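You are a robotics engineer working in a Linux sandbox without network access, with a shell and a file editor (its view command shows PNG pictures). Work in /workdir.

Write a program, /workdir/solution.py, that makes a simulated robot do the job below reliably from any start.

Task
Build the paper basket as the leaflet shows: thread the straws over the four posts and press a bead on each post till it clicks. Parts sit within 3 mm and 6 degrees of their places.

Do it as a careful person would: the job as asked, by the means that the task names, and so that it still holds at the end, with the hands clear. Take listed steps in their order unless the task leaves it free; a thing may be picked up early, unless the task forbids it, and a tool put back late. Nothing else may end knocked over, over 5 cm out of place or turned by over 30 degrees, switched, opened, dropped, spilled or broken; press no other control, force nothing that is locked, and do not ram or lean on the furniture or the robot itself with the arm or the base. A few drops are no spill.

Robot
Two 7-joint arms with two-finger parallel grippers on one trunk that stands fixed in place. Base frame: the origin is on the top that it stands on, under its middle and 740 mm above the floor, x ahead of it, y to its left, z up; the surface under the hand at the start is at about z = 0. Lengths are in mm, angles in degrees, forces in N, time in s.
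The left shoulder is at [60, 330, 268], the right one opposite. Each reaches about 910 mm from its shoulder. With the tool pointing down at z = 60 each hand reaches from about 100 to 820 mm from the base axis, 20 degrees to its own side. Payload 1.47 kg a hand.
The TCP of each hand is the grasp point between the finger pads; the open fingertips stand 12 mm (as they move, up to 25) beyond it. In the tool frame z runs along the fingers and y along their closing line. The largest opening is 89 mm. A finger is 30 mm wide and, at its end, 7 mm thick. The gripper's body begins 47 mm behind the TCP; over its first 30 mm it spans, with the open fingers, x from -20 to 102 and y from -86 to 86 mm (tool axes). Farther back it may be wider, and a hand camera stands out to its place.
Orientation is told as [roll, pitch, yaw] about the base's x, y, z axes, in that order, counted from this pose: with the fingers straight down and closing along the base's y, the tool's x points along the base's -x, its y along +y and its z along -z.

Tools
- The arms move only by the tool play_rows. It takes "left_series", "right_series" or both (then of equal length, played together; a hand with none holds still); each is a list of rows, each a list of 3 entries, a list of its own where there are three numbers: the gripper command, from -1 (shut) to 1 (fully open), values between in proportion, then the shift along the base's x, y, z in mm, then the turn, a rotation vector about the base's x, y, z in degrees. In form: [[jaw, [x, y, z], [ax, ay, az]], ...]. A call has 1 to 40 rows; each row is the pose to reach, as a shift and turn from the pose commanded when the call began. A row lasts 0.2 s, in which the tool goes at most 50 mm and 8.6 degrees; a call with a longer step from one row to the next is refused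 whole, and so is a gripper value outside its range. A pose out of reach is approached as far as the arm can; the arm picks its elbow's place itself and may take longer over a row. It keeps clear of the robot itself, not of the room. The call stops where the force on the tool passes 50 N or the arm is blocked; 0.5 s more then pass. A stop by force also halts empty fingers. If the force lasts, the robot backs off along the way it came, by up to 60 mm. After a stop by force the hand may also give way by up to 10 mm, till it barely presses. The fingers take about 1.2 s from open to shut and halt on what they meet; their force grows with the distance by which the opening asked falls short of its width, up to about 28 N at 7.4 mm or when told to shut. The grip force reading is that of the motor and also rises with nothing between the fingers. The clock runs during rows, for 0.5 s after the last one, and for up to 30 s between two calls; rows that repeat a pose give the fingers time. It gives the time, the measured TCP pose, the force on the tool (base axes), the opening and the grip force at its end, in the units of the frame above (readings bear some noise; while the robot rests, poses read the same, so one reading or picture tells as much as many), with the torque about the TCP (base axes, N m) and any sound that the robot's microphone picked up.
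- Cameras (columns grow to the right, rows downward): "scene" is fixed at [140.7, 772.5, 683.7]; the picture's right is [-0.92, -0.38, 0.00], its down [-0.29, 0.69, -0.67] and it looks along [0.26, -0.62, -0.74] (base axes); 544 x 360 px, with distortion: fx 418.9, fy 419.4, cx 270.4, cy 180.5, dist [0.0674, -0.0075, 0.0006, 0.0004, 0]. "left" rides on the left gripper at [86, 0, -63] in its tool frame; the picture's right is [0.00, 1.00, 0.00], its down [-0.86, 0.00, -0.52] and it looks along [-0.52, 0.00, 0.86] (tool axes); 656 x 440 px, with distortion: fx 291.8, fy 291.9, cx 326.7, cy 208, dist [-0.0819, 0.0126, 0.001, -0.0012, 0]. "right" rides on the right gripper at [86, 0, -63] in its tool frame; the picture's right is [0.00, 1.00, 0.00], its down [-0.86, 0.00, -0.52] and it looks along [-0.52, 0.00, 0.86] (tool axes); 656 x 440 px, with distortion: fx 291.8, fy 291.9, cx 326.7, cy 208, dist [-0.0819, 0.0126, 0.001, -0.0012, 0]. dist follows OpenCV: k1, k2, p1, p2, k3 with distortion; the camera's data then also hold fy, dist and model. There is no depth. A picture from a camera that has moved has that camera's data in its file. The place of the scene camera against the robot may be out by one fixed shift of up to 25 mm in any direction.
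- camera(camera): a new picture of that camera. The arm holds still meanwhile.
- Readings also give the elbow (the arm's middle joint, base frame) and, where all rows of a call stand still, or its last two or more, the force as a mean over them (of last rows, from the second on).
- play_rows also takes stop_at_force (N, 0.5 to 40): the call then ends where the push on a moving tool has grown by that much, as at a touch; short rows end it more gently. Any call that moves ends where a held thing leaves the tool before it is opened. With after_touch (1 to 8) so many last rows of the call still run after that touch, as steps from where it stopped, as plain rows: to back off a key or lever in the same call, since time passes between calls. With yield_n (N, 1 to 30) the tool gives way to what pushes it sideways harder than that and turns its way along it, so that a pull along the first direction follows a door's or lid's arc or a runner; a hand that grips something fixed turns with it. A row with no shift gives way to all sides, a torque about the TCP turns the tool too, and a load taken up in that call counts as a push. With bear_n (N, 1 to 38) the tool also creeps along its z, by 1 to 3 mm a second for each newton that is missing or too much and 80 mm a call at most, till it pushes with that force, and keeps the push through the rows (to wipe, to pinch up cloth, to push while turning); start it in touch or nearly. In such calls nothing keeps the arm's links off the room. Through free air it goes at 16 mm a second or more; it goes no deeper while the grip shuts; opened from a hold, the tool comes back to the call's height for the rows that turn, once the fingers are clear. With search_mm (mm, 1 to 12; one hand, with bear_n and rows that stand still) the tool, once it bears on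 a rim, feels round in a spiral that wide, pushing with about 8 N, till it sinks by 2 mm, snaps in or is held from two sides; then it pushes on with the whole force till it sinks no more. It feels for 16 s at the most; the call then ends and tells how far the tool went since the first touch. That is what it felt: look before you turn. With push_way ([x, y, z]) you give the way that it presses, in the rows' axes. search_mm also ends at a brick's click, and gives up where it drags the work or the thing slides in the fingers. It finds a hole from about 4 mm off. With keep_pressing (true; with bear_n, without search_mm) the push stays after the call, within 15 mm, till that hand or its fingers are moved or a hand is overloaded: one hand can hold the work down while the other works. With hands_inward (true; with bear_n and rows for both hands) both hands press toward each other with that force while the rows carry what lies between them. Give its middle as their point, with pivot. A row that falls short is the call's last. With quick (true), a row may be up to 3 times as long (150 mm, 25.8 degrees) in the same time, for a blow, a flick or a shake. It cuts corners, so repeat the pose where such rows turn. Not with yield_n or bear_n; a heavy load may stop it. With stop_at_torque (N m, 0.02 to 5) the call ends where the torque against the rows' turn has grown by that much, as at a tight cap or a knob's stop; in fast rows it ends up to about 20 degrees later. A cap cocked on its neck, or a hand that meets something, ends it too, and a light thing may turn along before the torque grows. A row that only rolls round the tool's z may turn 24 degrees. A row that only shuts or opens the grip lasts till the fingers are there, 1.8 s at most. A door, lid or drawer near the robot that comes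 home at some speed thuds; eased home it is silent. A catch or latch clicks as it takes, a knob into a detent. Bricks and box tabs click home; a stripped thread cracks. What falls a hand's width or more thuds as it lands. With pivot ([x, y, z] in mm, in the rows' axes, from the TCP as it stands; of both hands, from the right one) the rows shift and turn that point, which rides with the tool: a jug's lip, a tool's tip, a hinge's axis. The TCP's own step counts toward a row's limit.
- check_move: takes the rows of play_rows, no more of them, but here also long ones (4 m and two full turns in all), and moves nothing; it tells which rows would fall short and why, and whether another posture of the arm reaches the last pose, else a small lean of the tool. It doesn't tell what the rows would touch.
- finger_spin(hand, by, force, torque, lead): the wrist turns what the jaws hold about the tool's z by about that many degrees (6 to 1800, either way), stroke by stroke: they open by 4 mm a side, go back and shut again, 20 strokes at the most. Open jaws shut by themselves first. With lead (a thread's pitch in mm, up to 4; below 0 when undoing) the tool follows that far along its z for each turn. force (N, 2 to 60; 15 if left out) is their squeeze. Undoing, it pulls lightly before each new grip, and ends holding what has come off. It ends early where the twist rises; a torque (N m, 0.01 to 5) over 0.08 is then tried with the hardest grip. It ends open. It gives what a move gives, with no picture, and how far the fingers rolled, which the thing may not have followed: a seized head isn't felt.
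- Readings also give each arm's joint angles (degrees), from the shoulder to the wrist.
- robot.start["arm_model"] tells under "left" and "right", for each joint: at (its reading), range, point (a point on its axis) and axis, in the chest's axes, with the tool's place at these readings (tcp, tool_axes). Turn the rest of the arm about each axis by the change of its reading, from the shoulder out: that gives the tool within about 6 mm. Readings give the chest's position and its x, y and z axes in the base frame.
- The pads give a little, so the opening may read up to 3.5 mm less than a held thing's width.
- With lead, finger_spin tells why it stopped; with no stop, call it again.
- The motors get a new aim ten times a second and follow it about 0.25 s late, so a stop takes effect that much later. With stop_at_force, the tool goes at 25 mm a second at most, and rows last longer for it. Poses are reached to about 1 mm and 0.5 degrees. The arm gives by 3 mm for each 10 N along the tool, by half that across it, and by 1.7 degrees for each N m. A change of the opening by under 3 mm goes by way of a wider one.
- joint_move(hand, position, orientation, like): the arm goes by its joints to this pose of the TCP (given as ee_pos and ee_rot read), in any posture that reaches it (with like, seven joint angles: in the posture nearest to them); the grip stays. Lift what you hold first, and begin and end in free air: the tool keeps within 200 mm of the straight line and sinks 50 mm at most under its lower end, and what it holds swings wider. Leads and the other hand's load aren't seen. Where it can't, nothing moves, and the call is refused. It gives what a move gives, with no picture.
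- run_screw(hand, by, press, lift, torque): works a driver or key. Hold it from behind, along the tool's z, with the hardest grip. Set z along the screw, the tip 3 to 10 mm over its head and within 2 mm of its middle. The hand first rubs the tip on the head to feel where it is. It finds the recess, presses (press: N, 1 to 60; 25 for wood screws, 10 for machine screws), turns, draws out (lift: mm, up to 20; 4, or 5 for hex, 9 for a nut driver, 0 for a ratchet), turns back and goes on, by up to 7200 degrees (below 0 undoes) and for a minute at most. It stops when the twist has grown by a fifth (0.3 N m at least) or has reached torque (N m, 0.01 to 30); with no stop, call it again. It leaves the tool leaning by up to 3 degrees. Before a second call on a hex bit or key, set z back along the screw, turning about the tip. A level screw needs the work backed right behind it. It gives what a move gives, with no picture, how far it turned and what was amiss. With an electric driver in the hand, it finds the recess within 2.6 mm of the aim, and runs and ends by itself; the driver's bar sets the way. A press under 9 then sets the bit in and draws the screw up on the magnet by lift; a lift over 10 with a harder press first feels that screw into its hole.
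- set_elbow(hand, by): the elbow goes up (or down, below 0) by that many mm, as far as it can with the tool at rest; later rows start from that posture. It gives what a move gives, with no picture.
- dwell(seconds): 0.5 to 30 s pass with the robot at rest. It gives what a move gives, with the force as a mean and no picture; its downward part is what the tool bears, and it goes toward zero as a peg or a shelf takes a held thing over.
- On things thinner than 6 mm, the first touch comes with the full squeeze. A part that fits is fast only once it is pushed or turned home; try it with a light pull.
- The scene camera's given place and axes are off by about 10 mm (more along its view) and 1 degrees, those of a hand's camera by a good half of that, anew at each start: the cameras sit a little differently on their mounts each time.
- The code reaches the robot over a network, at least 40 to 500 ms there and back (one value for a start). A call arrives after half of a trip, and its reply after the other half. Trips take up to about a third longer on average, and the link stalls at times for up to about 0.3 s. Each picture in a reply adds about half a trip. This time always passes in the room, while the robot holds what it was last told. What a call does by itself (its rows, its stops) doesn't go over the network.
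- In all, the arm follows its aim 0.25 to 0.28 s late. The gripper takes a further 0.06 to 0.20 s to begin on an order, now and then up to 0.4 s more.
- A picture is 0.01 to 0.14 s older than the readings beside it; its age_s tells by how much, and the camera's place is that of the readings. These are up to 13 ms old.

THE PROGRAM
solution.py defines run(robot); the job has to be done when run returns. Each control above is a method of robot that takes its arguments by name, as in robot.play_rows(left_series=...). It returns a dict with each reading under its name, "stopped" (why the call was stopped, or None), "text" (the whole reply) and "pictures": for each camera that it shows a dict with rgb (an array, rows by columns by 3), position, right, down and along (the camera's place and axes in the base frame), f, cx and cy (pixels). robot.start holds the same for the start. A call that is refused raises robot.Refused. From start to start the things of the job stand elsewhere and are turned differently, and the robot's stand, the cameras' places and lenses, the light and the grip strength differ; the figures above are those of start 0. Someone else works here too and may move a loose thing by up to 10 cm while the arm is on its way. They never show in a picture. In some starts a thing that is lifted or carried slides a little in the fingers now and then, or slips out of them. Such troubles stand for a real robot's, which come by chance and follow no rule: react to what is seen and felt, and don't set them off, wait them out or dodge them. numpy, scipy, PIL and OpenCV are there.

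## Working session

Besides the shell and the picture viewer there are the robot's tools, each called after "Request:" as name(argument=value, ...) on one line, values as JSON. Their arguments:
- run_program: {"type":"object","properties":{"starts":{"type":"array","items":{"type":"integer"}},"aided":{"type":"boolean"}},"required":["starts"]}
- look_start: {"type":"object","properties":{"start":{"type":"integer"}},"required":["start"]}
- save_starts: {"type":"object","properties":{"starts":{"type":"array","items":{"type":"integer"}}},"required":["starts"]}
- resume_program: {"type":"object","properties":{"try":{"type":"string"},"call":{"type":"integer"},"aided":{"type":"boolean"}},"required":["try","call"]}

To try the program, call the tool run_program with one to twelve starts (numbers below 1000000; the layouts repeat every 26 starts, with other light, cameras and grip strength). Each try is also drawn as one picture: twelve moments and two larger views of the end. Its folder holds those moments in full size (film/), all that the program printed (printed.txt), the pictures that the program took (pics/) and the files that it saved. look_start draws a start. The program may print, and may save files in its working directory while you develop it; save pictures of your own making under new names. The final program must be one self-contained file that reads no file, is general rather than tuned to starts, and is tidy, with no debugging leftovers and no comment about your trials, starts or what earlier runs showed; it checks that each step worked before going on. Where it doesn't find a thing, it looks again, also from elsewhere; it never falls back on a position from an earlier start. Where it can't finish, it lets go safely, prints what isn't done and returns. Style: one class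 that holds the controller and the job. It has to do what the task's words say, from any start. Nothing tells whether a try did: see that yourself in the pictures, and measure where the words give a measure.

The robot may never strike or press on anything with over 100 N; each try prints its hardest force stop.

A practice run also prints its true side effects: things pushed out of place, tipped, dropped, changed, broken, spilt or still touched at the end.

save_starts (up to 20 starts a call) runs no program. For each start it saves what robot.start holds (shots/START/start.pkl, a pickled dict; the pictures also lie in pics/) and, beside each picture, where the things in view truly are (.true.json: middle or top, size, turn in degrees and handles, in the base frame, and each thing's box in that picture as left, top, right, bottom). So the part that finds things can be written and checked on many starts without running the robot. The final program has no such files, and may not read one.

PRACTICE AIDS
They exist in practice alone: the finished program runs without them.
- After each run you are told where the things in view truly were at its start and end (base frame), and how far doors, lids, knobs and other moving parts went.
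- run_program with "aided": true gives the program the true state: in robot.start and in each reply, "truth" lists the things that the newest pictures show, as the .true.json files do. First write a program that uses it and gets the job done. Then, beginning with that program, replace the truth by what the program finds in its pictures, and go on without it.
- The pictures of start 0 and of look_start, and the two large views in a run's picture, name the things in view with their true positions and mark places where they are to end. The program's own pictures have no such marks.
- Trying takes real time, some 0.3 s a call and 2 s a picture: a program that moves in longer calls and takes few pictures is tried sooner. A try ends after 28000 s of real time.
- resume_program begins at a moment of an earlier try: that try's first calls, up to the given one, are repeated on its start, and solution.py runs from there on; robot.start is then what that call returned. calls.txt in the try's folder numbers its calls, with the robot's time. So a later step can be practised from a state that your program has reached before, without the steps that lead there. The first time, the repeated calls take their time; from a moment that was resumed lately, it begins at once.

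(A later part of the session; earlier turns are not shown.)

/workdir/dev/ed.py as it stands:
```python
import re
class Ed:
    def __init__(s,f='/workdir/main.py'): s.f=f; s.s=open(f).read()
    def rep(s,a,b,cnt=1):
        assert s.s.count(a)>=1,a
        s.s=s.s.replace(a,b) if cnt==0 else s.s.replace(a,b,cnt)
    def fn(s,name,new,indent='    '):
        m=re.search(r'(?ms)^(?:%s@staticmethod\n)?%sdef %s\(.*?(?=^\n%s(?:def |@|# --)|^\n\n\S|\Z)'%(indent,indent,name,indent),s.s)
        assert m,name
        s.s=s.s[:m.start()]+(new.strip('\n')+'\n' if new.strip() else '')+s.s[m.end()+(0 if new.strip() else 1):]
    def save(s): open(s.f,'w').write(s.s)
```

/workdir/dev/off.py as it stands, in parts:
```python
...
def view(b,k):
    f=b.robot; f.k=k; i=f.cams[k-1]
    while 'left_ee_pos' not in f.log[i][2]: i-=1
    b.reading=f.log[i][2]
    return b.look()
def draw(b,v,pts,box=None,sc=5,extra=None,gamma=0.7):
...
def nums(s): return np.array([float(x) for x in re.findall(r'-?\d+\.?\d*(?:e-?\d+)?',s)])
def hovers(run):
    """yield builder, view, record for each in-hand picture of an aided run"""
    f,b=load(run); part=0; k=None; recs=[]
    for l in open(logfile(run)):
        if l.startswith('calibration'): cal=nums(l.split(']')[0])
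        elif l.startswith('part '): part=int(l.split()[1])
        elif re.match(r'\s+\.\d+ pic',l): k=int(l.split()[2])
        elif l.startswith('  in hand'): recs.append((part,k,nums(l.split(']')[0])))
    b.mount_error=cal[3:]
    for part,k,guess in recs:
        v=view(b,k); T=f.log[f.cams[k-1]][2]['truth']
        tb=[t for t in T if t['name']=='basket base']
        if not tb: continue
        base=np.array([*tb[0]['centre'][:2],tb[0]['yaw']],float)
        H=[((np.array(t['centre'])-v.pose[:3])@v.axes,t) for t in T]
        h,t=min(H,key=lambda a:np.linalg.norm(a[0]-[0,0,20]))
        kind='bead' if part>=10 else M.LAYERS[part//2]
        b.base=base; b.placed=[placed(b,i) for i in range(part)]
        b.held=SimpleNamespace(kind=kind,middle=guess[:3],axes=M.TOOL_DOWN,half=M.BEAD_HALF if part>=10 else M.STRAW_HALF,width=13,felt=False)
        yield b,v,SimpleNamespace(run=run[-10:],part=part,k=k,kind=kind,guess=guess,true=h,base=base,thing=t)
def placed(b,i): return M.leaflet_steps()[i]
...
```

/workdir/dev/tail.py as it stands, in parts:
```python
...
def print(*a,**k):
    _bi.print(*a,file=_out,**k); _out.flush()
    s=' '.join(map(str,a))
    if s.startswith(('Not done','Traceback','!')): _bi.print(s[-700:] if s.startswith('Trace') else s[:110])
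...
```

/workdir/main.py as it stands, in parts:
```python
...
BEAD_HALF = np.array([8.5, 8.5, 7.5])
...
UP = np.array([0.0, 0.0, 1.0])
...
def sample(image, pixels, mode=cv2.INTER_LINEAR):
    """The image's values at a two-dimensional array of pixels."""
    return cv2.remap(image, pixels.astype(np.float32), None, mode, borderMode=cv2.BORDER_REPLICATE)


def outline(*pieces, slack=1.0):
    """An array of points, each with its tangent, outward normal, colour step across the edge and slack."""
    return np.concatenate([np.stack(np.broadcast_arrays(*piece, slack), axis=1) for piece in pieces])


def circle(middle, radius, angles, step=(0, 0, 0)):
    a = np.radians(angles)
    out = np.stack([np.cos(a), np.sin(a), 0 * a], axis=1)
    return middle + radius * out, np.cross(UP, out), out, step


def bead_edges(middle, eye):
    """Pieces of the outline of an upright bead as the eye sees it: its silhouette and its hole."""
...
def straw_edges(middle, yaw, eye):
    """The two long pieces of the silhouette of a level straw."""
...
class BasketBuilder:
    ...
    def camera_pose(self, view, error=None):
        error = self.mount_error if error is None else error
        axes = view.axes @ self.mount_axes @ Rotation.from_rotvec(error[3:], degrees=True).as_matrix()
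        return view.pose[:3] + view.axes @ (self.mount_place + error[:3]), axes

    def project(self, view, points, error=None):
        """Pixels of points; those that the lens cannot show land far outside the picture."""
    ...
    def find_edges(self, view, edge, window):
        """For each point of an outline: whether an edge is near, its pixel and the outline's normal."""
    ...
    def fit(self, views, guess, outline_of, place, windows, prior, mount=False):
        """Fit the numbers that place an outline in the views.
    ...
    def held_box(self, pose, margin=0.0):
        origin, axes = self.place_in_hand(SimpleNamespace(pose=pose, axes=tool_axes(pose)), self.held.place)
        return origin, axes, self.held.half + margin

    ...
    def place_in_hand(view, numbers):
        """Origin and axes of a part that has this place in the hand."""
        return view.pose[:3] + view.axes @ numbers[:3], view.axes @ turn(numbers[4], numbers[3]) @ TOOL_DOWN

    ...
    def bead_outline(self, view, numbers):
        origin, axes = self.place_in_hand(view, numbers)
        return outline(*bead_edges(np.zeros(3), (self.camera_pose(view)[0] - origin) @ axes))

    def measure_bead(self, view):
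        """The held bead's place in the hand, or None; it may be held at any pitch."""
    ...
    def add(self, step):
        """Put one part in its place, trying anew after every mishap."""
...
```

Request:
run_program(starts=[12,14,21,8], aided=true)

```text
start 12: the program ran to its end; ended at 1060 s after 418 calls; force stops 0; side effects: none; picture: runs/015_start12/film.png
truly, at the start (base frame, mm): basket base middle [315.0, 253.0, 38.0], turned -93.0 degrees; blue straw middle [324.0, 94.0, 6.0], turned -87.0 degrees; blue straw middle [183.0, 400.0, 6.0], turned -94.0 degrees; black straw middle [365.0, 430.0, 6.0], turned -99.0 degrees; black straw middle [145.0, 180.0, 6.0], turned -98.0 degrees; purple straw middle [254.0, 476.0, 6.0], turned -113.0 degrees; purple straw middle [429.0, 53.0, 6.0], turned -84.0 degrees; black straw middle [201.0, 60.0, 6.0], turned -95.0 degrees; black straw middle [322.0, 431.0, 6.0], turned -94.0 degrees; teal straw middle [435.0, 395.0, 6.0], turned -81.0 degrees; teal straw middle [384.0, 48.0, 6.0], turned -97.0 degrees; wooden bead middle [255.0, 389.0, 8.0], turned 8.0 degrees; wooden bead middle [185.0, 310.0, 8.0], turned 2.0 degrees; wooden bead middle [190.0, 205.0, 8.0], turned 24.0 degrees; wooden bead middle [275.0, 98.0, 8.0], turned 22.0 degrees; leaflet middle [574.0, 221.0, 133.0], turned -88.0 degrees
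truly, at the end (base frame, mm): basket base middle [377.0, 324.0, 38.0], turned -4.0 degrees; blue straw middle [380.0, 374.0, 14.0], turned -4.0 degrees; blue straw middle [374.0, 274.0, 14.0], turned -4.0 degrees; black straw middle [328.0, 327.0, 47.0], turned -94.0 degrees; black straw middle [428.0, 320.0, 47.0], turned 86.0 degrees; purple straw middle [374.0, 274.0, 36.0], turned -4.0 degrees; purple straw middle [381.0, 374.0, 36.0], turned -4.0 degrees; black straw middle [428.0, 320.0, 25.0], turned 86.0 degrees; black straw middle [328.0, 327.0, 25.0], turned -94.0 degrees; teal straw middle [381.0, 374.0, 58.0], turned -4.0 degrees; teal straw middle [374.0, 274.0, 58.0], turned -4.0 degrees; wooden bead middle [330.0, 377.0, 71.0], turned -152.0 degrees; wooden bead middle [185.0, 310.0, 8.0], turned 2.0 degrees; wooden bead middle [190.0, 205.0, 8.0], turned 24.0 degrees; wooden bead middle [430.0, 371.0, 71.0], turned -65.0 degrees; leaflet middle [574.0, 221.0, 133.0], turned -88.0 degrees
! part 10: not mounted
! part 10: not mounted
! part 10: not mounted
! part 10: not mounted
! part 10: not mounted
! part 11: the base was lost from sight
! part 11: the base was lost from sight
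! part 11: the base was lost from sight
! part 11: the base was lost from sight
! part 11: the base was lost from sight
! part 11: the base was lost from sight
! part 11: the base was lost from sight
! part 11: the base was lost from sight
! part 11: the base was lost from sight
! part 11: the base was lost from sight
! part 11: the base was lost from sight
! part 11: the base was lost from sight
! part 11: the base was lost from sight
! part 11: the base was lost from sight
! part 11: the base was lost from sight
Not done: the base was lost from sight. Still to be mounted: bead, bead, bead.

start 14: the program ran to its end; ended at 590 s after 329 calls; force stops 0; side effects: none; picture: runs/015_start14/film.png
truly, at the start (base frame, mm): basket base middle [361.0, 253.0, 38.0], turned -84.0 degrees; blue straw middle [315.0, 71.0, 6.0], turned -99.0 degrees; blue straw middle [270.0, 436.0, 6.0], turned -82.0 degrees; black straw middle [351.0, 437.0, 6.0], turned -87.0 degrees; black straw middle [130.0, 115.0, 6.0], turned -95.0 degrees; purple straw middle [180.0, 308.0, 6.0], turned -96.0 degrees; purple straw middle [408.0, 77.0, 6.0], turned -78.0 degrees; black straw middle [178.0, 95.0, 6.0], turned -86.0 degrees; black straw middle [317.0, 411.0, 6.0], turned -89.0 degrees; teal straw middle [419.0, 416.0, 6.0], turned -92.0 degrees; teal straw middle [364.0, 61.0, 6.0], turned -90.0 degrees; wooden bead middle [257.0, 312.0, 8.0], turned -4.0 degrees; wooden bead middle [246.0, 251.0, 8.0], turned -15.0 degrees; wooden bead middle [268.0, 151.0, 8.0], turned 3.0 degrees; wooden bead middle [228.0, 122.0, 8.0], turned -27.0 degrees; bearing block middle [408.0, -90.0, 14.0], turned -96.0 degrees
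truly, at the end (base frame, mm): basket base middle [364.0, 256.0, 38.0], turned -84.0 degrees; blue straw middle [414.0, 261.0, 14.0], turned -84.0 degrees; blue straw middle [314.0, 251.0, 14.0], turned -84.0 degrees; black straw middle [370.0, 206.0, 25.0], turned -174.0 degrees; black straw middle [369.0, 207.0, 47.0], turned 6.0 degrees; purple straw middle [315.0, 251.0, 36.0], turned -84.0 degrees; purple straw middle [413.0, 261.0, 36.0], turned -84.0 degrees; black straw middle [359.0, 305.0, 47.0], turned 6.0 degrees; black straw middle [360.0, 305.0, 25.0], turned 6.0 degrees; teal straw middle [413.0, 261.0, 58.0], turned -84.0 degrees; teal straw middle [315.0, 251.0, 58.0], turned -84.0 degrees; wooden bead middle [309.0, 301.0, 71.0], turned 7.0 degrees; wooden bead middle [319.0, 201.0, 71.0], turned -174.0 degrees; wooden bead middle [409.0, 311.0, 71.0], turned -164.0 degrees; wooden bead middle [419.0, 211.0, 71.0], turned 150.0 degrees; leaflet middle [559.0, 319.0, 133.0], turned -86.0 degrees
! part 1: a blue part does not show in its place
! part 10: not mounted
! part 13: not mounted

start 21: the program ran to its end; ended at 587 s after 312 calls; force stops 0; side effects: none; picture: runs/015_start21/film.png
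truly, at the start (base frame, mm): basket base middle [351.0, 246.0, 38.0], turned -83.0 degrees; blue straw middle [313.0, 85.0, 6.0], turned -94.0 degrees; blue straw middle [265.0, 418.0, 6.0], turned -87.0 degrees; black straw middle [359.0, 404.0, 6.0], turned -87.0 degrees; black straw middle [160.0, 54.0, 6.0], turned -127.0 degrees; purple straw middle [161.0, 295.0, 6.0], turned -72.0 degrees; purple straw middle [407.0, 84.0, 6.0], turned -86.0 degrees; black straw middle [245.0, 32.0, 6.0], turned -78.0 degrees; black straw middle [324.0, 456.0, 6.0], turned -88.0 degrees; teal straw middle [409.0, 414.0, 6.0], turned -106.0 degrees; teal straw middle [359.0, 74.0, 6.0], turned -100.0 degrees; wooden bead middle [221.0, 309.0, 8.0], turned -15.0 degrees; wooden bead middle [307.0, 352.0, 8.0], turned -29.0 degrees; wooden bead middle [243.0, 240.0, 8.0], turned 26.0 degrees; wooden bead middle [250.0, 157.0, 8.0], turned 9.0 degrees; bearing block middle [473.0, -85.0, 14.0], turned -83.0 degrees
truly, at the end (base frame, mm): basket base middle [351.0, 247.0, 38.0], turned -83.0 degrees; blue straw middle [401.0, 253.0, 14.0], turned -83.0 degrees; blue straw middle [302.0, 241.0, 14.0], turned -84.0 degrees; black straw middle [346.0, 296.0, 25.0], turned 7.0 degrees; black straw middle [358.0, 198.0, 47.0], turned -173.0 degrees; purple straw middle [302.0, 241.0, 36.0], turned -83.0 degrees; purple straw middle [401.0, 253.0, 36.0], turned -83.0 degrees; black straw middle [358.0, 198.0, 25.0], turned 7.0 degrees; black straw middle [346.0, 296.0, 47.0], turned -173.0 degrees; teal straw middle [401.0, 253.0, 58.0], turned -83.0 degrees; teal straw middle [302.0, 242.0, 58.0], turned -83.0 degrees; wooden bead middle [308.0, 191.0, 71.0], turned 52.0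 degrees; wooden bead middle [395.0, 303.0, 71.0], turned -173.0 degrees; wooden bead middle [296.0, 291.0, 71.0], turned -128.0 degrees; wooden bead middle [407.0, 203.0, 71.0], turned 52.0 degrees; leaflet middle [595.0, 242.0, 133.0], turned -101.0 degrees
! part 1: a blue part does not show in its place
! part 13: a part slipped out of the fingers
! part 13: not mounted
! part 13: not mounted

start 8: the program ran to its end; ended at 1017 s after 572 calls; force stops 0; side effects: none; picture: runs/015_start8/film.png
truly, at the start (base frame, mm): basket base middle [342.0, 235.0, 38.0], turned -97.0 degrees; blue straw middle [308.0, 68.0, 6.0], turned -85.0 degrees; blue straw middle [273.0, 399.0, 6.0], turned -84.0 degrees; black straw middle [370.0, 389.0, 6.0], turned -86.0 degrees; black straw middle [127.0, 182.0, 6.0], turned -113.0 degrees; purple straw middle [201.0, 454.0, 6.0], turned -74.0 degrees; purple straw middle [448.0, 151.0, 6.0], turned -98.0 degrees; black straw middle [242.0, 66.0, 6.0], turned -85.0 degrees; black straw middle [318.0, 432.0, 6.0], turned -90.0 degrees; teal straw middle [480.0, 427.0, 6.0], turned -82.0 degrees; teal straw middle [355.0, 54.0, 6.0], turned -100.0 degrees; wooden bead middle [222.0, 352.0, 8.0], turned 23.0 degrees; wooden bead middle [213.0, 283.0, 8.0], turned -7.0 degrees; wooden bead middle [185.0, 192.0, 8.0], turned -32.0 degrees; wooden bead middle [227.0, 238.0, 8.0], turned 11.0 degrees; bearing block middle [408.0, -90.0, 14.0], turned -96.0 degrees
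truly, at the end (base frame, mm): basket base middle [343.0, 237.0, 38.0], turned -97.0 degrees; blue straw middle [392.0, 231.0, 14.0], turned -97.0 degrees; blue straw middle [294.0, 243.0, 14.0], turned -97.0 degrees; black straw middle [350.0, 287.0, 25.0], turned 173.0 degrees; black straw middle [337.0, 188.0, 47.0], turned -7.0 degrees; purple straw middle [293.0, 242.0, 36.0], turned -97.0 degrees; purple straw middle [393.0, 231.0, 36.0], turned -97.0 degrees; black straw middle [337.0, 188.0, 25.0], turned -7.0 degrees; black straw middle [349.0, 286.0, 47.0], turned 173.0 degrees; teal straw middle [293.0, 243.0, 58.0], turned -97.0 degrees; teal straw middle [393.0, 231.0, 58.0], turned -97.0 degrees; wooden bead middle [299.0, 293.0, 71.0], turned -66.0 degrees; wooden bead middle [306.0, 126.0, 8.0], turned 83.0 degrees; wooden bead middle [399.0, 281.0, 71.0], turned 173.0 degrees; wooden bead middle [387.0, 182.0, 71.0], turned 38.0 degrees; leaflet middle [619.0, 333.0, 133.0], turned -93.0 degrees
! part 0: a blue part does not show in its place
! part 1: the fingers missed a blue part
! part 10: not mounted
! part 13: not mounted
! part 13: not mounted
! part 13: not mounted
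! part 13: not mounted
! part 13: not mounted
! part 13: not mounted
! part 13: not mounted
! part 13: not mounted
! part 13: not mounted
! part 13: not mounted
! part 13: not mounted
! part 13: not mounted
! part 13: not mounted
! part 13: not mounted
! part 13: a bead part does not go over its posts
Not done: a bead part does not go over its posts. Still to be mounted: bead.
```

```bash
cd /workdir && for s in 12 14 21 8; do echo == $s; grep -h "in hand\|share\|stray" runs/015_start$s/log.txt | awk '/share|stray/{printf "%s; ", $0; next} /@.*@.*@.*@/{print "\n"$0}' | cut -c1-260 | head -24; done
```

```text
== 12
  share 0.78;   share 0.78;   share 0.83;   share 0.83;   share 0.89;   share 0.89;   share 0.89;   share 0.94;   share 1.0;   share 1.0; 
  in hand [-0.5  0.  19.2  0.   0. ] [-4.  -0.6 23.8  0.   0. ] 41/60@1 23/60@85 28/60@93 25/56@-30 40/60@0

  in hand [-0.5  0.  19.2  0.   0. ] None 39/60@1 29/60@84 27/60@92 22/56@-36 40/60@0

  in hand [ 1.4  0.  18.9  0.   0. ] None 39/60@1 15/60@74 28/60@93 29/56@-22 38/60@0

  in hand [ 0.6  0.  19.5  0.   0. ] [-2.7 -0.6 23.9  0.   0. ] 42/60@2 28/60@81 29/60@91 30/56@-21 39/60@0

  in hand [ 0.6  0.  19.5  0.   0. ] [-2.5 -0.7 23.8  0.  -0. ] 42/60@1 31/60@86 29/60@93 33/56@-22 41/60@0

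  in hand [ 0.6  0.  19.5  0.   0. ] None 39/60@2 20/60@65 26/60@89 21/56@-35 38/60@0

  in hand [ 0.5  0.  20.8  0.   0. ] None 37/60@2 27/60@80 30/60@89 22/56@-65 39/60@0

  in hand [ 0.2  0.  19.3  0.   0. ] None 39/60@2 29/60@82 26/60@90 30/56@-22 40/60@0

  in hand [-0.8  0.  18.4  0.   0. ] [-4.1 -0.6 22.9  0.  -0. ] 40/60@2 26/60@76 27/60@91 30/56@-21 41/60@0

  in hand [-0.8  0.  18.4  0.   0. ] [-4.4 -0.6 23.2  0.   0. ] 41/60@2 31/60@88 29/60@91 29/56@-21 42/60@0

  in hand [-0.8  0.  18.4  0.   0. ] [-4.5 -0.7 23.3  0.   0. ] 40/60@1 28/60@85 28/60@93 30/56@-22 41/60@0
  share 1.0; 
  in hand [-0.5  0.  19.1  0.   0. ] [-2.7 -0.5 22.1  0.   0. ] 51/60@2 51/60@2 38/60@86 33/56@-28 56/60@0
== 14
  share 0.78;   share 0.56;   stray (array([311. , 248.5,  12.3]), np.float64(95.7), np.float64(0.9));   share 0.83;   share 0.67;   share 0.89;   share 0.89;   share 0.94;   share 0.94;   share 1.0;   share 1.0; 
  in hand [-0.7  0.  19.4  0.   0. ] [-3.1  0.3 23.   0.  -0. ] 41/60@2 21/60@69 26/60@94 25/54@-55 40/60@0

  in hand [-3.1  0.3 19.1  0.   0. ] None 39/60@1 28/60@84 21/58@99 26/56@-21 12/60@-0

  in hand [ 0.2  0.  20.4  0.   0. ] [-1.9  0.2 24.   0.   0. ] 42/60@2 30/60@85 29/60@94 27/56@-20 42/60@0

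  in hand [-1.9  0.2 20.1  0.   0. ] [ 2.1  0.2 20.1 -0.   0. ] 43/60@1 32/60@83 30/60@93 30/56@-21 14/60@-0
  share 1.0; 
  in hand [-0.5  0.  20.   0.   0. ] [ 0.8  0.2 20.  -0.   0. ] 50/60@1 50/60@1 36/60@89 46/58@1 48/60@-0
  share 1.0; 
  in hand [-0.3  0.  18.5  0.   0. ] [ 1.1  0.2 18.5 -0.  -0. ] 50/60@-0 51/60@-0 35/60@87 50/60@-1 37/60@-0
  share 1.0; 
  in hand [ 1.3  0.  19.1  0.   0. ] [-1.8  0.4 23.   0.   0. ] 42/60@1 31/60@86 30/60@93 17/54@-52 43/60@0

  in hand [ 1.3  0.  19.1  0.   0. ] [-1.7  0.3 22.9  0.   0. ] 44/60@1 32/60@84 31/60@92 15/54@-54 43/60@0

  in hand [ 1.3  0.  19.1  0.   0. ] [-1.7  0.4 22.9  0.   0. ] 43/60@1 32/60@84 31/60@91 17/54@-56 43/60@0

  in hand [ 1.3  0.  19.1  0.   0. ] [-1.8  0.3 23.   0.   0. ] 43/60@1 22/60@65 31/60@90 17/54@-57 42/60@0

  in hand [ 0.6  0.  21.   0.   0. ] [-1.4  0.3 24.6  0.   0. ] 43/60@2 30/60@83 30/60@92 27/56@-40 43/60@0

  in hand [ 0.6  0.  21.   0.   0. ] [-1.5  0.3 24.7  0.   0. ] 42/60@2 29/60@84 28/60@92 25/54@-50 42/60@0
== 21
  share 0.67;   share 0.61;   stray (array([301.5, 240.5,  13.2]), np.float64(96.7), np.float64(1.0));   share 0.72;   share 0.78;   share 0.89;   share 0.83;   share 0.89;   share 0.94;   share 1.0;   share 1.0; 
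  in hand [ 0.1  0.  19.2  0.   0. ] [ 1.4  0.2 19.2 -0.   0. ] 40/60@-1 29/60@76 29/60@83 23/54@-52 40/60@-0
  share 1.0; 
  in hand [ 0.7  0.  19.4  0.   0. ] [ 0.4  0.2 19.4 -0.  -0. ] 48/60@-2 31/60@76 35/60@88 48/60@-2 45/60@-0
  share 1.0; 
  in hand [-0.6  0.  19.2  0.   0. ] [ 1.1  0.1 19.2 -0.   0. ] 48/60@-1 30/60@76 32/60@89 48/60@-1 48/60@-0
  share 1.0;   stray None; 
  in hand [-0.3  0.  19.1  0.   0. ] [ 0.4  0.1 19.1 -0.   0. ] 41/60@-1 29/60@75 27/58@98 27/54@-42 41/60@-0

  in hand [-0.3  0.  19.1  0.   0. ] None 39/60@0 28/60@76 29/60@81 25/54@-51 35/60@0

  in hand [ 0.3  0.  18.6  0.   0. ] [ 6.2  0.2 17.3 90.3  0. ] 30/60@-4 28/60@8 44/60@90 27/56@-30

  in hand [-0.5  0.  20.2  0.   0. ] [ 0.6  0.2 20.2 -0.   0. ] 41/60@-1 29/60@74 28/60@81 32/56@-53 40/60@-0
  share 1.0; 
== 8
  share 0.61;   stray (array([392.4, 228.9,  12.6]), np.float64(82.9), np.float64(-0.2));   stray None;   share 0.78;   share 0.83;   share 0.83;   share 0.89;   share 0.89;   share 0.94;   share 0.94;   share 1.0;   share 1.0; 
  in hand [-0.3  0.  20.4  0.   0. ] None 39/60@2 21/60@63 25/60@90 21/54@-37 40/60@0

  in hand [ 0.   0.  20.1  0.   0. ] [-2.4  0.2 23.8  0.   0. ] 40/60@2 28/60@84 27/60@90 21/56@-43 41/60@0

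  in hand [-2.4  0.2 20.2  0.   0. ] [ 1.4  0.1 20.2 -0.  -0. ] 42/60@2 28/60@82 27/60@91 29/56@-20 19/60@-0
  share 1.0; 
  in hand [-1.3  0.  18.8  0.   0. ] [-0.1 -0.1 18.8 -0.  -0. ] 52/60@1 33/60@84 30/58@91 37/56@-21 47/60@-0
  share 1.0; 
  in hand [-0.3  0.  19.4  0.   0. ] [ 0.9  0.1 19.4 -0.   0. ] 50/60@1 34/60@80 16/60@67 33/58@-5 38/60@-0
  share 1.0; 
  in hand [ 0.3  0.  19.   0.   0. ] [-1.5  0.2 23.   0.   0. ] 40/60@2 11/60@54 23/58@95 25/56@-19 38/60@0

  in hand [ 0.3  0.  19.   0.   0. ] None 39/60@2 13/60@69 25/60@92 28/56@-19 40/60@0

  in hand [-0.5  0.  19.8  0.   0. ] None 39/60@2 21/60@63 24/58@93 24/54@-52 40/60@0

  in hand [ 0.   0.  19.4  0.   0. ] None 36/60@2 10/58@51 19/58@90 20/54@-49 35/60@0

  in hand [ 0.5  0.  19.6  0.   0. ] None 38/60@2 10/60@55 22/58@91 23/54@-48 39/60@0

  in hand [ 1.7  0.  19.7  0.   0. ] [-0.3  0.1 22.7  0.   0. ] 40/60@1 26/60@78 25/60@92 29/56@-20 41/60@0

  in hand [-0.3  0.1 18.9  0.   0. ] None 39/60@2 27/60@83 27/60@90 28/56@-19 16/60@-0
```

View /workdir/runs/015_start12/film.png

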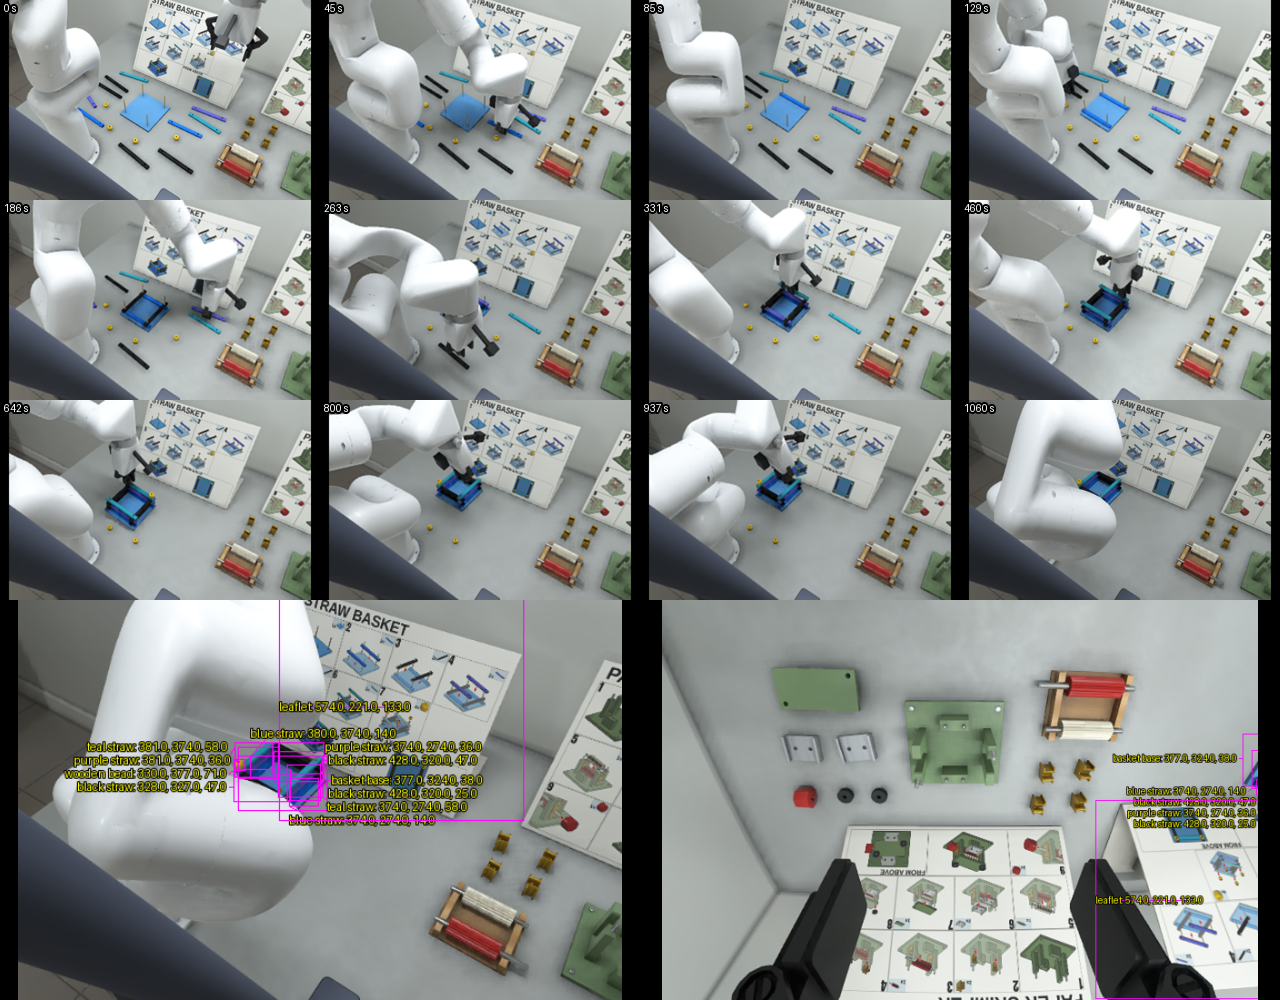

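```bash
cd /workdir && n=$(grep -n "^part 11" runs/015_start12/log.txt | cut -d: -f1); sed -n "$((n-12)),$((n+42))p" runs/015_start12/log.txt | cut -c1-220
```

```text
  base True [315.6 252.9 -93.4] 84/86
  in hand [-0.8  0.  18.4  0.   0. ] [-4.5 -0.7 23.3  0.   0. ] 40/60@1 28/60@85 28/60@93 30/56@-22 41/60@0
      .281 t570 [363.3, 203.2, 111.8] [0.0, -0.3, -93.4] Fz -1.1 op 17.4 
      .282 t574 [362.6, 203.4, 91.1] [0.0, -0.3, -93.4] Fz 0.8 op 17.4 force=3 
      .283 t575 [362.9, 203.2, 90.3] [0.0, -0.3, -93.4] Fz 1.7 op 17.4 force=6 
      .284 t576 [363.0, 202.9, 89.4] [0.0, -0.2, -93.4] Fz 6.6 op 17.4 force=10 ['heard: snap']
  pressed True -4.4
      .285 t578 [362.9, 202.9, 89.4] [0.0, -0.2, -93.5] Fz -0.7 op 30.1 
      .286 t580 [363.0, 203.2, 120.4] [0.1, -0.3, -93.4] Fz -0.1 op 30.1 
      .287 pic 63 ['blue straw [365. 254.  14.] y-92.0 t0', 'purple straw [365. 253.  36.] y-92.0 t0', 'black straw [313. 206.  25.] y-2.0 t0', 'teal straw [365. 253.  58.] y-92.0 t0', 'wooden bead [363. 204.  71.] y-153
  base True [315.1 255.1 -92.6] 157/177
  share 1.0
part 11
      .289 t588 [258.3, 384.6, 118.4] [0.2, -0.1, -47.9] Fz -0.8 op 30.1 
      .290 pic 64 
  base True [314.9 255.2 -92.5] 96/113 84/121
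  take bead [256.2 388.    7.5] 0.0 grip [262.3 381.4  27.  -47.6   0.    0. ] shift 9 op 30.0 slant 0 cost 41.0
      .291 t594 [262.7, 381.5, 26.2] [0.0, -0.1, -48.0] Fz -0.3 op 30.1 force=4 
      .292 t596 [262.9, 381.4, 26.3] [0.0, -0.1, -48.0] Fz 0.1 op 17.5 
      .293 t598 [260.7, 381.0, 120.8] [0.0, -0.2, -47.9] Fz 0.0 op 17.5 
  LAY DOWN [ 9.4  0.  18.8  0.   0. ] 17.5
      .295 t600 [287.6, 382.8, 119.4] [0.0, -0.1, -48.0] Fz -0.4 op 17.5 
      .296 t605 [288.7, 382.3, 25.9] [0.0, -0.1, -48.0] Fz 0.6 op 17.5 force=3 ['stopped in row 13 (left hand): touch']
      .297 t607 [288.9, 382.3, 26.1] [0.0, -0.1, -48.0] Fz 0.3 op 30.3 
      .298 t608 [289.4, 381.8, 123.4] [0.3, -0.2, -48.0] Fz 0.4 op 30.3 
      .299 pic 65 ['wooden bead [282. 391.   8.] y-11.0 t0']
      .301 t612 [284.1, 390.9, 120.3] [0.0, -0.1, -47.5] Fz 1.2 op 30.3 
      .302 pic 66 
  base True [314.2 255.4 -92.6] 97/125 97/125
  take bead [282.8 389.9   7.5] 0.0 grip [282.8 389.9  27.  -47.5   0.    0. ] shift 0 op 30.0 slant 0 cost 0.0
      .303 t618 [281.8, 389.7, 26.6] [0.0, -0.1, -47.5] Fz 0.5 op 30.3 force=4 
      .304 t620 [281.7, 389.6, 26.6] [0.0, -0.1, -47.5] Fz -0.1 op 17.2 
      .305 t622 [282.2, 389.9, 119.3] [0.0, -0.2, -47.5] Fz 0.1 op 17.2 
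      .306 t629 [337.0, 334.5, 119.6] [0.0, -0.1, 87.6] Fz 0.2 op 17.2 
      .307 pic 67 ['HELD [ 0.5 -0.  19.6] tilt 0']
  base True [315.1 255.5 -92.1] 81/86
  in hand [-0.5  0.  19.1  0.   0. ] [-2.7 -0.5 22.1  0.   0. ] 51/60@2 51/60@2 38/60@86 33/56@-28 56/60@0
      .308 t632 [365.5, 301.1, 109.8] [-0.1, 0.0, 88.1] Fz 0.4 op 17.2 
      .309 t636 [366.4, 300.5, 89.5] [-0.1, 0.0, 88.1] Fz 0.4 op 16.6 force=3 ['stopped in row 15 (left hand): touch']
      .310 t637 [366.0, 300.7, 89.5] [-0.3, 0.0, 88.1] Fz 2.3 op 16.6 force=6 
      .311 t638 [366.4, 301.0, 89.1] [-0.2, 0.2, 88.1] Fz 7.5 op 16.6 force=10 
      .312 t640 [366.6, 300.8, 89.0] [-0.2, 0.1, 88.2] Fz 9.5 op 16.6 force=14 
  pressed False -3.6
      .313 t642 [335.6, 334.4, 116.6] [0.1, 0.0, 87.7] Fz -2.2 op 16.3 ['heard: snap']
      .314 pic 68 ['basket base [285. 291.  58.] y-92.0 t8', 'blue straw [335. 293.  34.] y-92.0 t8', 'blue straw [235. 297.  32.] y-92.0 t8', 'black straw [287. 339.  73.] y178.0 t8', 'black straw [283. 240.  59.] y-3.0
  base False [315.1 255.5 -92.1] 0/86 6/88
      .315 t648 [314.3, 255.1, 187.3] [0.0, 14.8, -106.5] Fz -2.0 op 16.9 
      .316 pic 69 ['basket base [376. 296. 135.] y75.0 t2', 'blue straw [327. 309. 112.] y75.0 t2', 'blue straw [423. 283. 109.] y75.0 t2', 'black straw [363. 248. 143.] y-15.0 t2', 'black straw [389. 345. 143.] y165.0 t
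  base False [315.1 255.5 -92.1] 18/215 23/176
      .317 t658 [316.0, 256.5, 188.5] [0.0, 15.3, 73.7] Fz -2.5 op 16.9 
      .318 pic 70 ['basket base [254. 217. 134.] y-106.0 t3', 'blue straw [303. 205. 111.] y-106.0 t3', 'blue straw [207. 232. 108.] y-106.0 t3', 'black straw [267. 265. 144.] y164.0 t3', 'black straw [240. 169. 141.] y-
  base False [315.1 255.5 -92.1] 27/202 26/176
      .319 t667 [313.8, 255.6, 188.4] [0.0, 15.0, 163.4] Fz -2.0 op 16.9 
      .320 pic 71 ['basket base [352. 193. 134.] y-16.0 t3', 'blue straw [365. 243. 111.] y-16.0 t3', 'blue straw [337. 147. 107.] y-16.0 t3', 'black straw [305. 207. 144.] y-106.0 t3', 'black straw [401. 179. 140.] y74.
  base False [315.1 255.5 -92.1] 22/190 19/192
```

```bash
cd /workdir/dev && python3 - <<'EOF'
s=open('off.py').read()
s=s.replace("b.held=SimpleNamespace(kind=kind,middle=guess[:3],axes=M.TOOL_DOWN,","b.held=SimpleNamespace(kind=kind,place=np.r_[guess[:3],0,0],")
s=s.replace("        v=view(b,k); T=","        b.held=None; v=view(b,k); T=")
s=s.replace("        yield b,v,Simple","        v.hand.append(b.held_box(v.pose,1.0))\n        yield b,v,Simple")
s=s.replace("def hovers(run):","def hovers(run,parts=range(14)):").replace("    for part,k,guess in recs:\n","    for part,k,guess in recs:\n        if part not in parts: continue\n")
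open('off.py','w').write(s)
EOF
cat > t17.py <<'EOF'
from off import *
tiles=[]
for run in sys.argv[1:]:
    seen=set()
    for b,v,r in hovers('/workdir/runs/'+run,range(10,14)):
        if r.part in seen: continue
        seen.add(r.part)
        n=b.measure_bead(v)
        print(r.run,r.part,r.k,'true',r.true,r.thing.get('tilt'),'guess',r.guess[:3],'fit',n)
        m=np.r_[r.true,0,0]; own=b.bead_outline(v,m); o,ax=b.place_in_hand(v,m)
        edge=np.hstack([own[:,:3]@ax.T,own[:,3:]]); edge[:,0]+=o
        good,px,out=b.find_edges(v,edge,8)
        tiles.append(draw(b,v,edge[:,0],sc=3,extra=px[good]))
while len(tiles)%4: tiles.append(tiles[0]*0)
cv2.imwrite('a.png',np.vstack([np.hstack(tiles[i:i+4]) for i in range(0,len(tiles),4)]))
EOF
python3 t17.py 015_start14 015_start21 015_start8
```

```text
15_start14 10 47 true [ 0.64 -0.33 19.  ] 0 guess [-0.7  0.  19.4] fit [-3.07  0.26 23.05  0.   -0.  ]
15_start14 11 55 true [ 1.26  0.44 19.8 ] 0 guess [-0.5  0.  20. ] fit [ 0.81  0.15 20.   -0.    0.  ]
15_start14 12 60 true [ 1.49  0.45 18.71] 0 guess [-0.3  0.  18.5] fit [ 1.11  0.17 18.5  -0.   -0.  ]
15_start14 13 65 true [ 2.35 -0.69 18.5 ] 1 guess [ 1.3  0.  19.1] fit [-1.75  0.35 22.96  0.    0.  ]
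15_start21 10 46 true [ 0.95 -0.13 19.  ] 0 guess [ 0.1  0.  19.2] fit [ 1.38  0.18 19.2  -0.    0.  ]
15_start21 11 49 true [ 0.47  0.36 19.4 ] 1 guess [ 0.7  0.  19.4] fit [ 0.38  0.18 19.4  -0.    0.  ]
15_start21 12 54 true [ 1.65  0.02 18.9 ] 0 guess [-0.6  0.  19.2] fit [ 1.07  0.12 19.2  -0.    0.  ]
15_start21 13 66 true [ 1.16 -0.37 18.91] 179 guess [-0.3  0.  19.1] fit [ 0.43  0.11 19.1  -0.   -0.  ]
015_start8 10 63 true [ 0.55 -0.12 20.1 ] 0 guess [-0.3  0.  20.4] fit None
015_start8 11 72 true [-0.03  0.47 18.2 ] 0 guess [-1.3  0.  18.8] fit [-0.08 -0.09 18.8  -0.   -0.  ]
015_start8 12 77 true [ 0.77 -0.24 19.1 ] 0 guess [-0.3  0.  19.4] fit [ 0.93  0.05 19.4  -0.    0.  ]
015_start8 13 82 true [ 2.77 -0.1  19.58] 0 guess [ 0.3  0.  19. ] fit [-1.39  0.24 22.88  0.    0.  ]
```

View /workdir/dev/a.png

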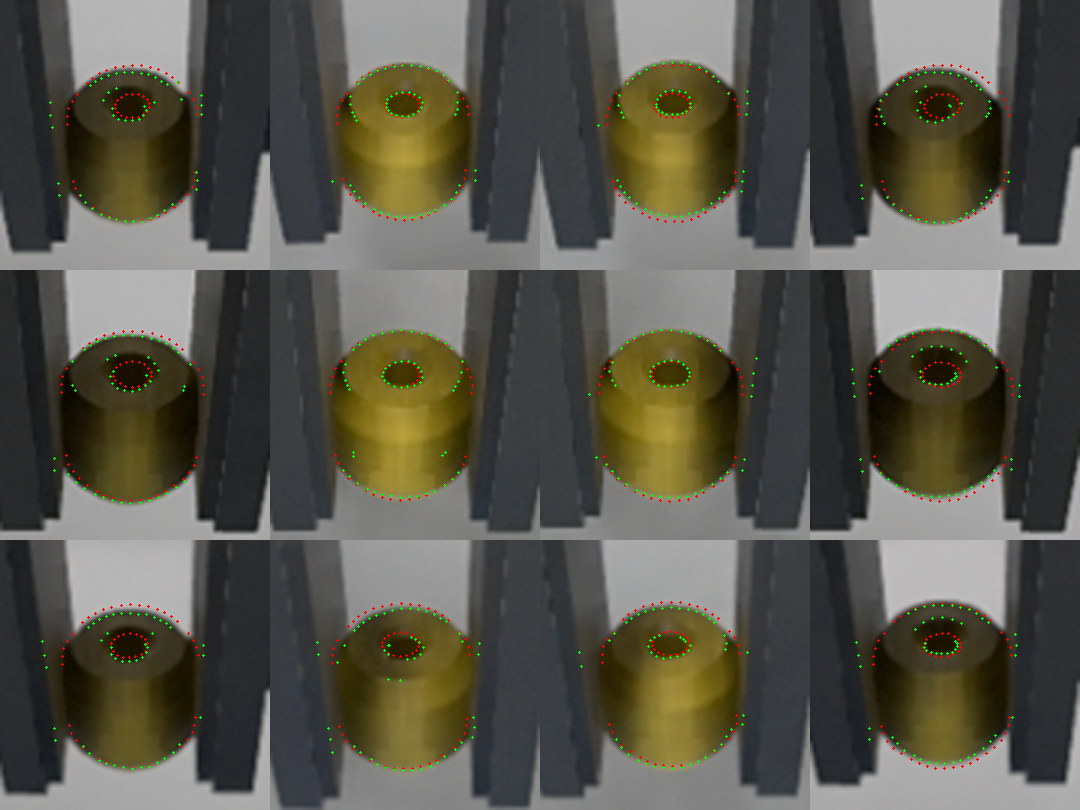

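```bash
cd /workdir/dev && cat > edit2.py <<'EOF'
from ed import Ed
e=Ed()
e.fn('bead_edges','''
def bead_edge(middle, eye, step):
    """The silhouette of an upright bead as the eye sees it, as a piece of an outline."""
    rims = outline(*[circle(middle + UP * z * s, radius, np.arange(0, 360, 10))
                     for radius, z in ((6.65, BEAD_HALF[2]), (8.35, 5.05)) for s in (-1, 1)])
    rays = (rims[:, 0] - eye) @ np.linalg.svd([middle - eye])[2].T
    hull = cv2.convexHull((1000 * rays[:, 1:] / rays[:, :1]).astype(np.float32), returnPoints=False).ravel()
    return rims[hull, 0], rims[hull, 1], rims[hull, 0] - middle, step
''',indent='')
e.rep('''            pieces = bead_edges(step.middle, eye)[:1] if step.kind == "bead" else straw_edges(step.middle, step.yaw, eye)
''','''            pieces = [bead_edge(step.middle, eye, (0.5, 0.5, -1))] if step.kind == "bead" else straw_edges(step.middle, step.yaw, eye)
''')
e.fn('bead_outline','''
    def bead_outline(self, view, numbers):
        """The two arcs of a held bead's silhouette that stand against the table, which is much the bluer."""
        origin, axes = self.place_in_hand(view, numbers)
        edge = outline(bead_edge(np.zeros(3), (self.camera_pose(view)[0] - origin) @ axes, (0, 0, -1)), slack=2.5)
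        return edge[np.abs(edge[:, 0, 1]) < 6]

    def hole_contrast(self, view, numbers):
        """How much darker than its surround the place of the held bead's upper hole shows."""
        origin, axes = self.place_in_hand(view, numbers)
        spots = np.array([circle(UP * z, radius, np.arange(0, 360, 20))[0] for radius, z in ((1.0, 6.6), (5.3, BEAD_HALF[2]))])
        hole, ring = sample(view.image.sum(axis=2), self.project(view, origin + spots @ axes.T)) + 0.03
        return np.log(np.percentile(ring, 20) / np.median(hole))
''')
e.fn('measure_bead','''
    def measure_bead(self, view):
        """The held bead's place in the hand, or None; its depth is taken as gripped or felt."""
        guess = self.held.place
        numbers, good, total = self.fit([view], guess, self.bead_outline, self.place_in_hand, (24, 12, 5, 3),
                                        lambda n: (n - guess) / [20, 2, 0.01, 0.01, 0.01])
        tilted = [numbers + [0, 0, 0, pitch, 0] for pitch in (0, 30, 60, 90, 115)]
        contrasts = [self.hole_contrast(view, place) for place in tilted]
        self.dbg = (good, total, np.round(contrasts, 2))
        return tilted[np.argmax(contrasts)] if good > 0.6 * total and max(contrasts) > 0.2 else None
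''')
e.save()
EOF
python3 edit2.py && cat > t17.py <<'EOF'
from off import *
E=[]
for run in sys.argv[1:]:
    cnt={}
    for b,v,r in hovers('/workdir/runs/'+run,range(10,14)):
        cnt[r.part]=cnt.get(r.part,0)+1
        if cnt[r.part]>2 and r.thing.get('tilt',0)%175<10: continue
        n=b.measure_bead(v)
        print(r.run,r.part,r.k,'t',r.thing.get('tilt'),'err',None if n is None else (n[:3]-r.true).round(1),None if n is None else round(n[3]),*b.dbg)
EOF
python3 t17.py 015_start14 015_start21 015_start8 015_start12 014_start17 2>&1 | cut -c1-150
```

```text
15_start14 10 47 t 0 err [0.  0.5 0.4] 0 24 24 [ 1.15  0.97  0.89  1.14 -0.98]
15_start14 10 48 t 0 err [0.3 0.2 0. ] 0 24 24 [ 1.16  1.05  0.96  1.13 -0.98]
15_start14 11 55 t 0 err [-0.6 -0.2  0.2] 0 24 24 [ 0.75  0.11  0.26  0.72 -0.49]
15_start14 12 60 t 0 err [-0.6 -0.3 -0.2] 90 24 24 [ 0.42 -0.32 -0.18  0.43 -0.67]
15_start14 13 65 t 1 err [-0.2  0.9  0.6] 90 24 24 [ 1.08  0.87  0.86  1.11 -0.92]
15_start14 13 66 t 0 err [-0.6  0.   0.9] 0 24 24 [ 1.11  0.93  0.89  1.11 -0.95]
15_start21 10 46 t 0 err [0.4 0.3 0.2] 30 24 24 [ 1.3   1.31  0.98  1.3  -1.3 ]
15_start21 11 49 t 1 err [-0.3 -0.2  0. ] 90 24 24 [ 0.73  0.02  0.42  0.75 -0.41]
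15_start21 12 54 t 0 err [-0.7  0.1  0.3] 90 24 24 [ 0.28 -0.53 -0.29  0.32 -0.73]
15_start21 13 66 t 179 err [-0.8  0.5  0.2] 0 24 24 [ 1.29  1.19  0.98  1.16 -1.21]
15_start21 13 67 t 179 err [-2.5  0.6  1.5] 0 24 24 [ 1.28  1.14  1.11  0.83 -1.29]
15_start21 13 70 t 91 err None None 24 24 [-1.08 -1.02 -0.98 -0.95 -1.09]
015_start8 10 63 t 0 err [0.3 0.2 0.3] 30 24 24 [ 1.28  1.3   1.11  1.04 -1.2 ]
015_start8 10 66 t 0 err [ 0.4  0.2 -0.3] 0 24 24 [ 1.28  1.24  0.92  1.03 -1.22]
015_start8 11 72 t 0 err [-0.3 -0.4  0.6] 0 24 24 [ 0.74 -0.17  0.25  0.48 -0.62]
015_start8 12 77 t 0 err [0.  0.3 0.3] 90 24 24 [ 0.31 -0.25  0.01  0.44 -0.89]
015_start8 13 82 t 0 err [ 0.   0.1 -0.6] 0 24 24 [ 1.2   1.12  0.89  0.93 -1.08]
015_start8 13 83 t 0 err [ 0.4  0.5 -0.4] 30 24 24 [ 1.08  1.1   0.84  0.88 -1.04]
15_start12 10 42 t 0 err [0.2 0.4 0.5] 30 23 23 [ 1.1   1.17  0.95  0.98 -0.86]
15_start12 10 43 t 0 err [-0.3 -0.3 -0.4] 30 23 23 [ 1.12  1.2   0.97  1.02 -0.97]
15_start12 11 67 t 0 err [-0.3 -0.1 -0.5] 0 23 23 [ 1.02  0.86  0.69  0.91 -0.43]
14_start17 10 50 t 0 err None None 12 23 [ 0.43 -0.22 -0.32  0.39 -0.7 ]
14_start17 11 55 t 0 err [-0.6  0.  -0.2] 90 18 23 [ 1.08  0.45  0.27  1.1  -0.36]
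14_start17 12 58 t 2 err None None 9 23 [ 0.14 -0.21 -0.22 -0.42 -1.07]
14_start17 12 61 t 0 err [-1.3 -0.5  0.6] 90 23 23 [ 0.96  0.48  0.28  1.01 -0.34]
14_start17 13 66 t 93 err None None 23 23 [-0.63 -0.61 -0.61 -0.62 -1.02]
14_start17 13 69 t 90 err None None 22 23 [-0.73 -0.69 -0.7  -0.76 -1.18]
14_start17 13 72 t 90 err None None 18 23 [-0.61 -0.6  -0.6  -0.52 -1.03]
14_start17 13 73 t 91 err None None 13 23 [-0.7  -0.71 -0.69 -0.69 -1.25]
14_start17 13 76 t 90 err None None 23 23 [-0.79 -0.78 -0.77 -0.79 -1.32]
14_start17 13 79 t 90 err None None 23 23 [-0.75 -0.77 -0.79 -0.77 -1.17]
14_start17 13 80 t 90 err None None 23 23 [-0.72 -0.79 -0.8  -0.73 -1.18]
14_start17 13 81 t 90 err None None 23 23 [-0.77 -0.78 -0.77 -0.79 -1.22]
14_start17 13 84 t 91 err None None 23 23 [-0.81 -0.84 -0.83 -0.82 -1.18]
```

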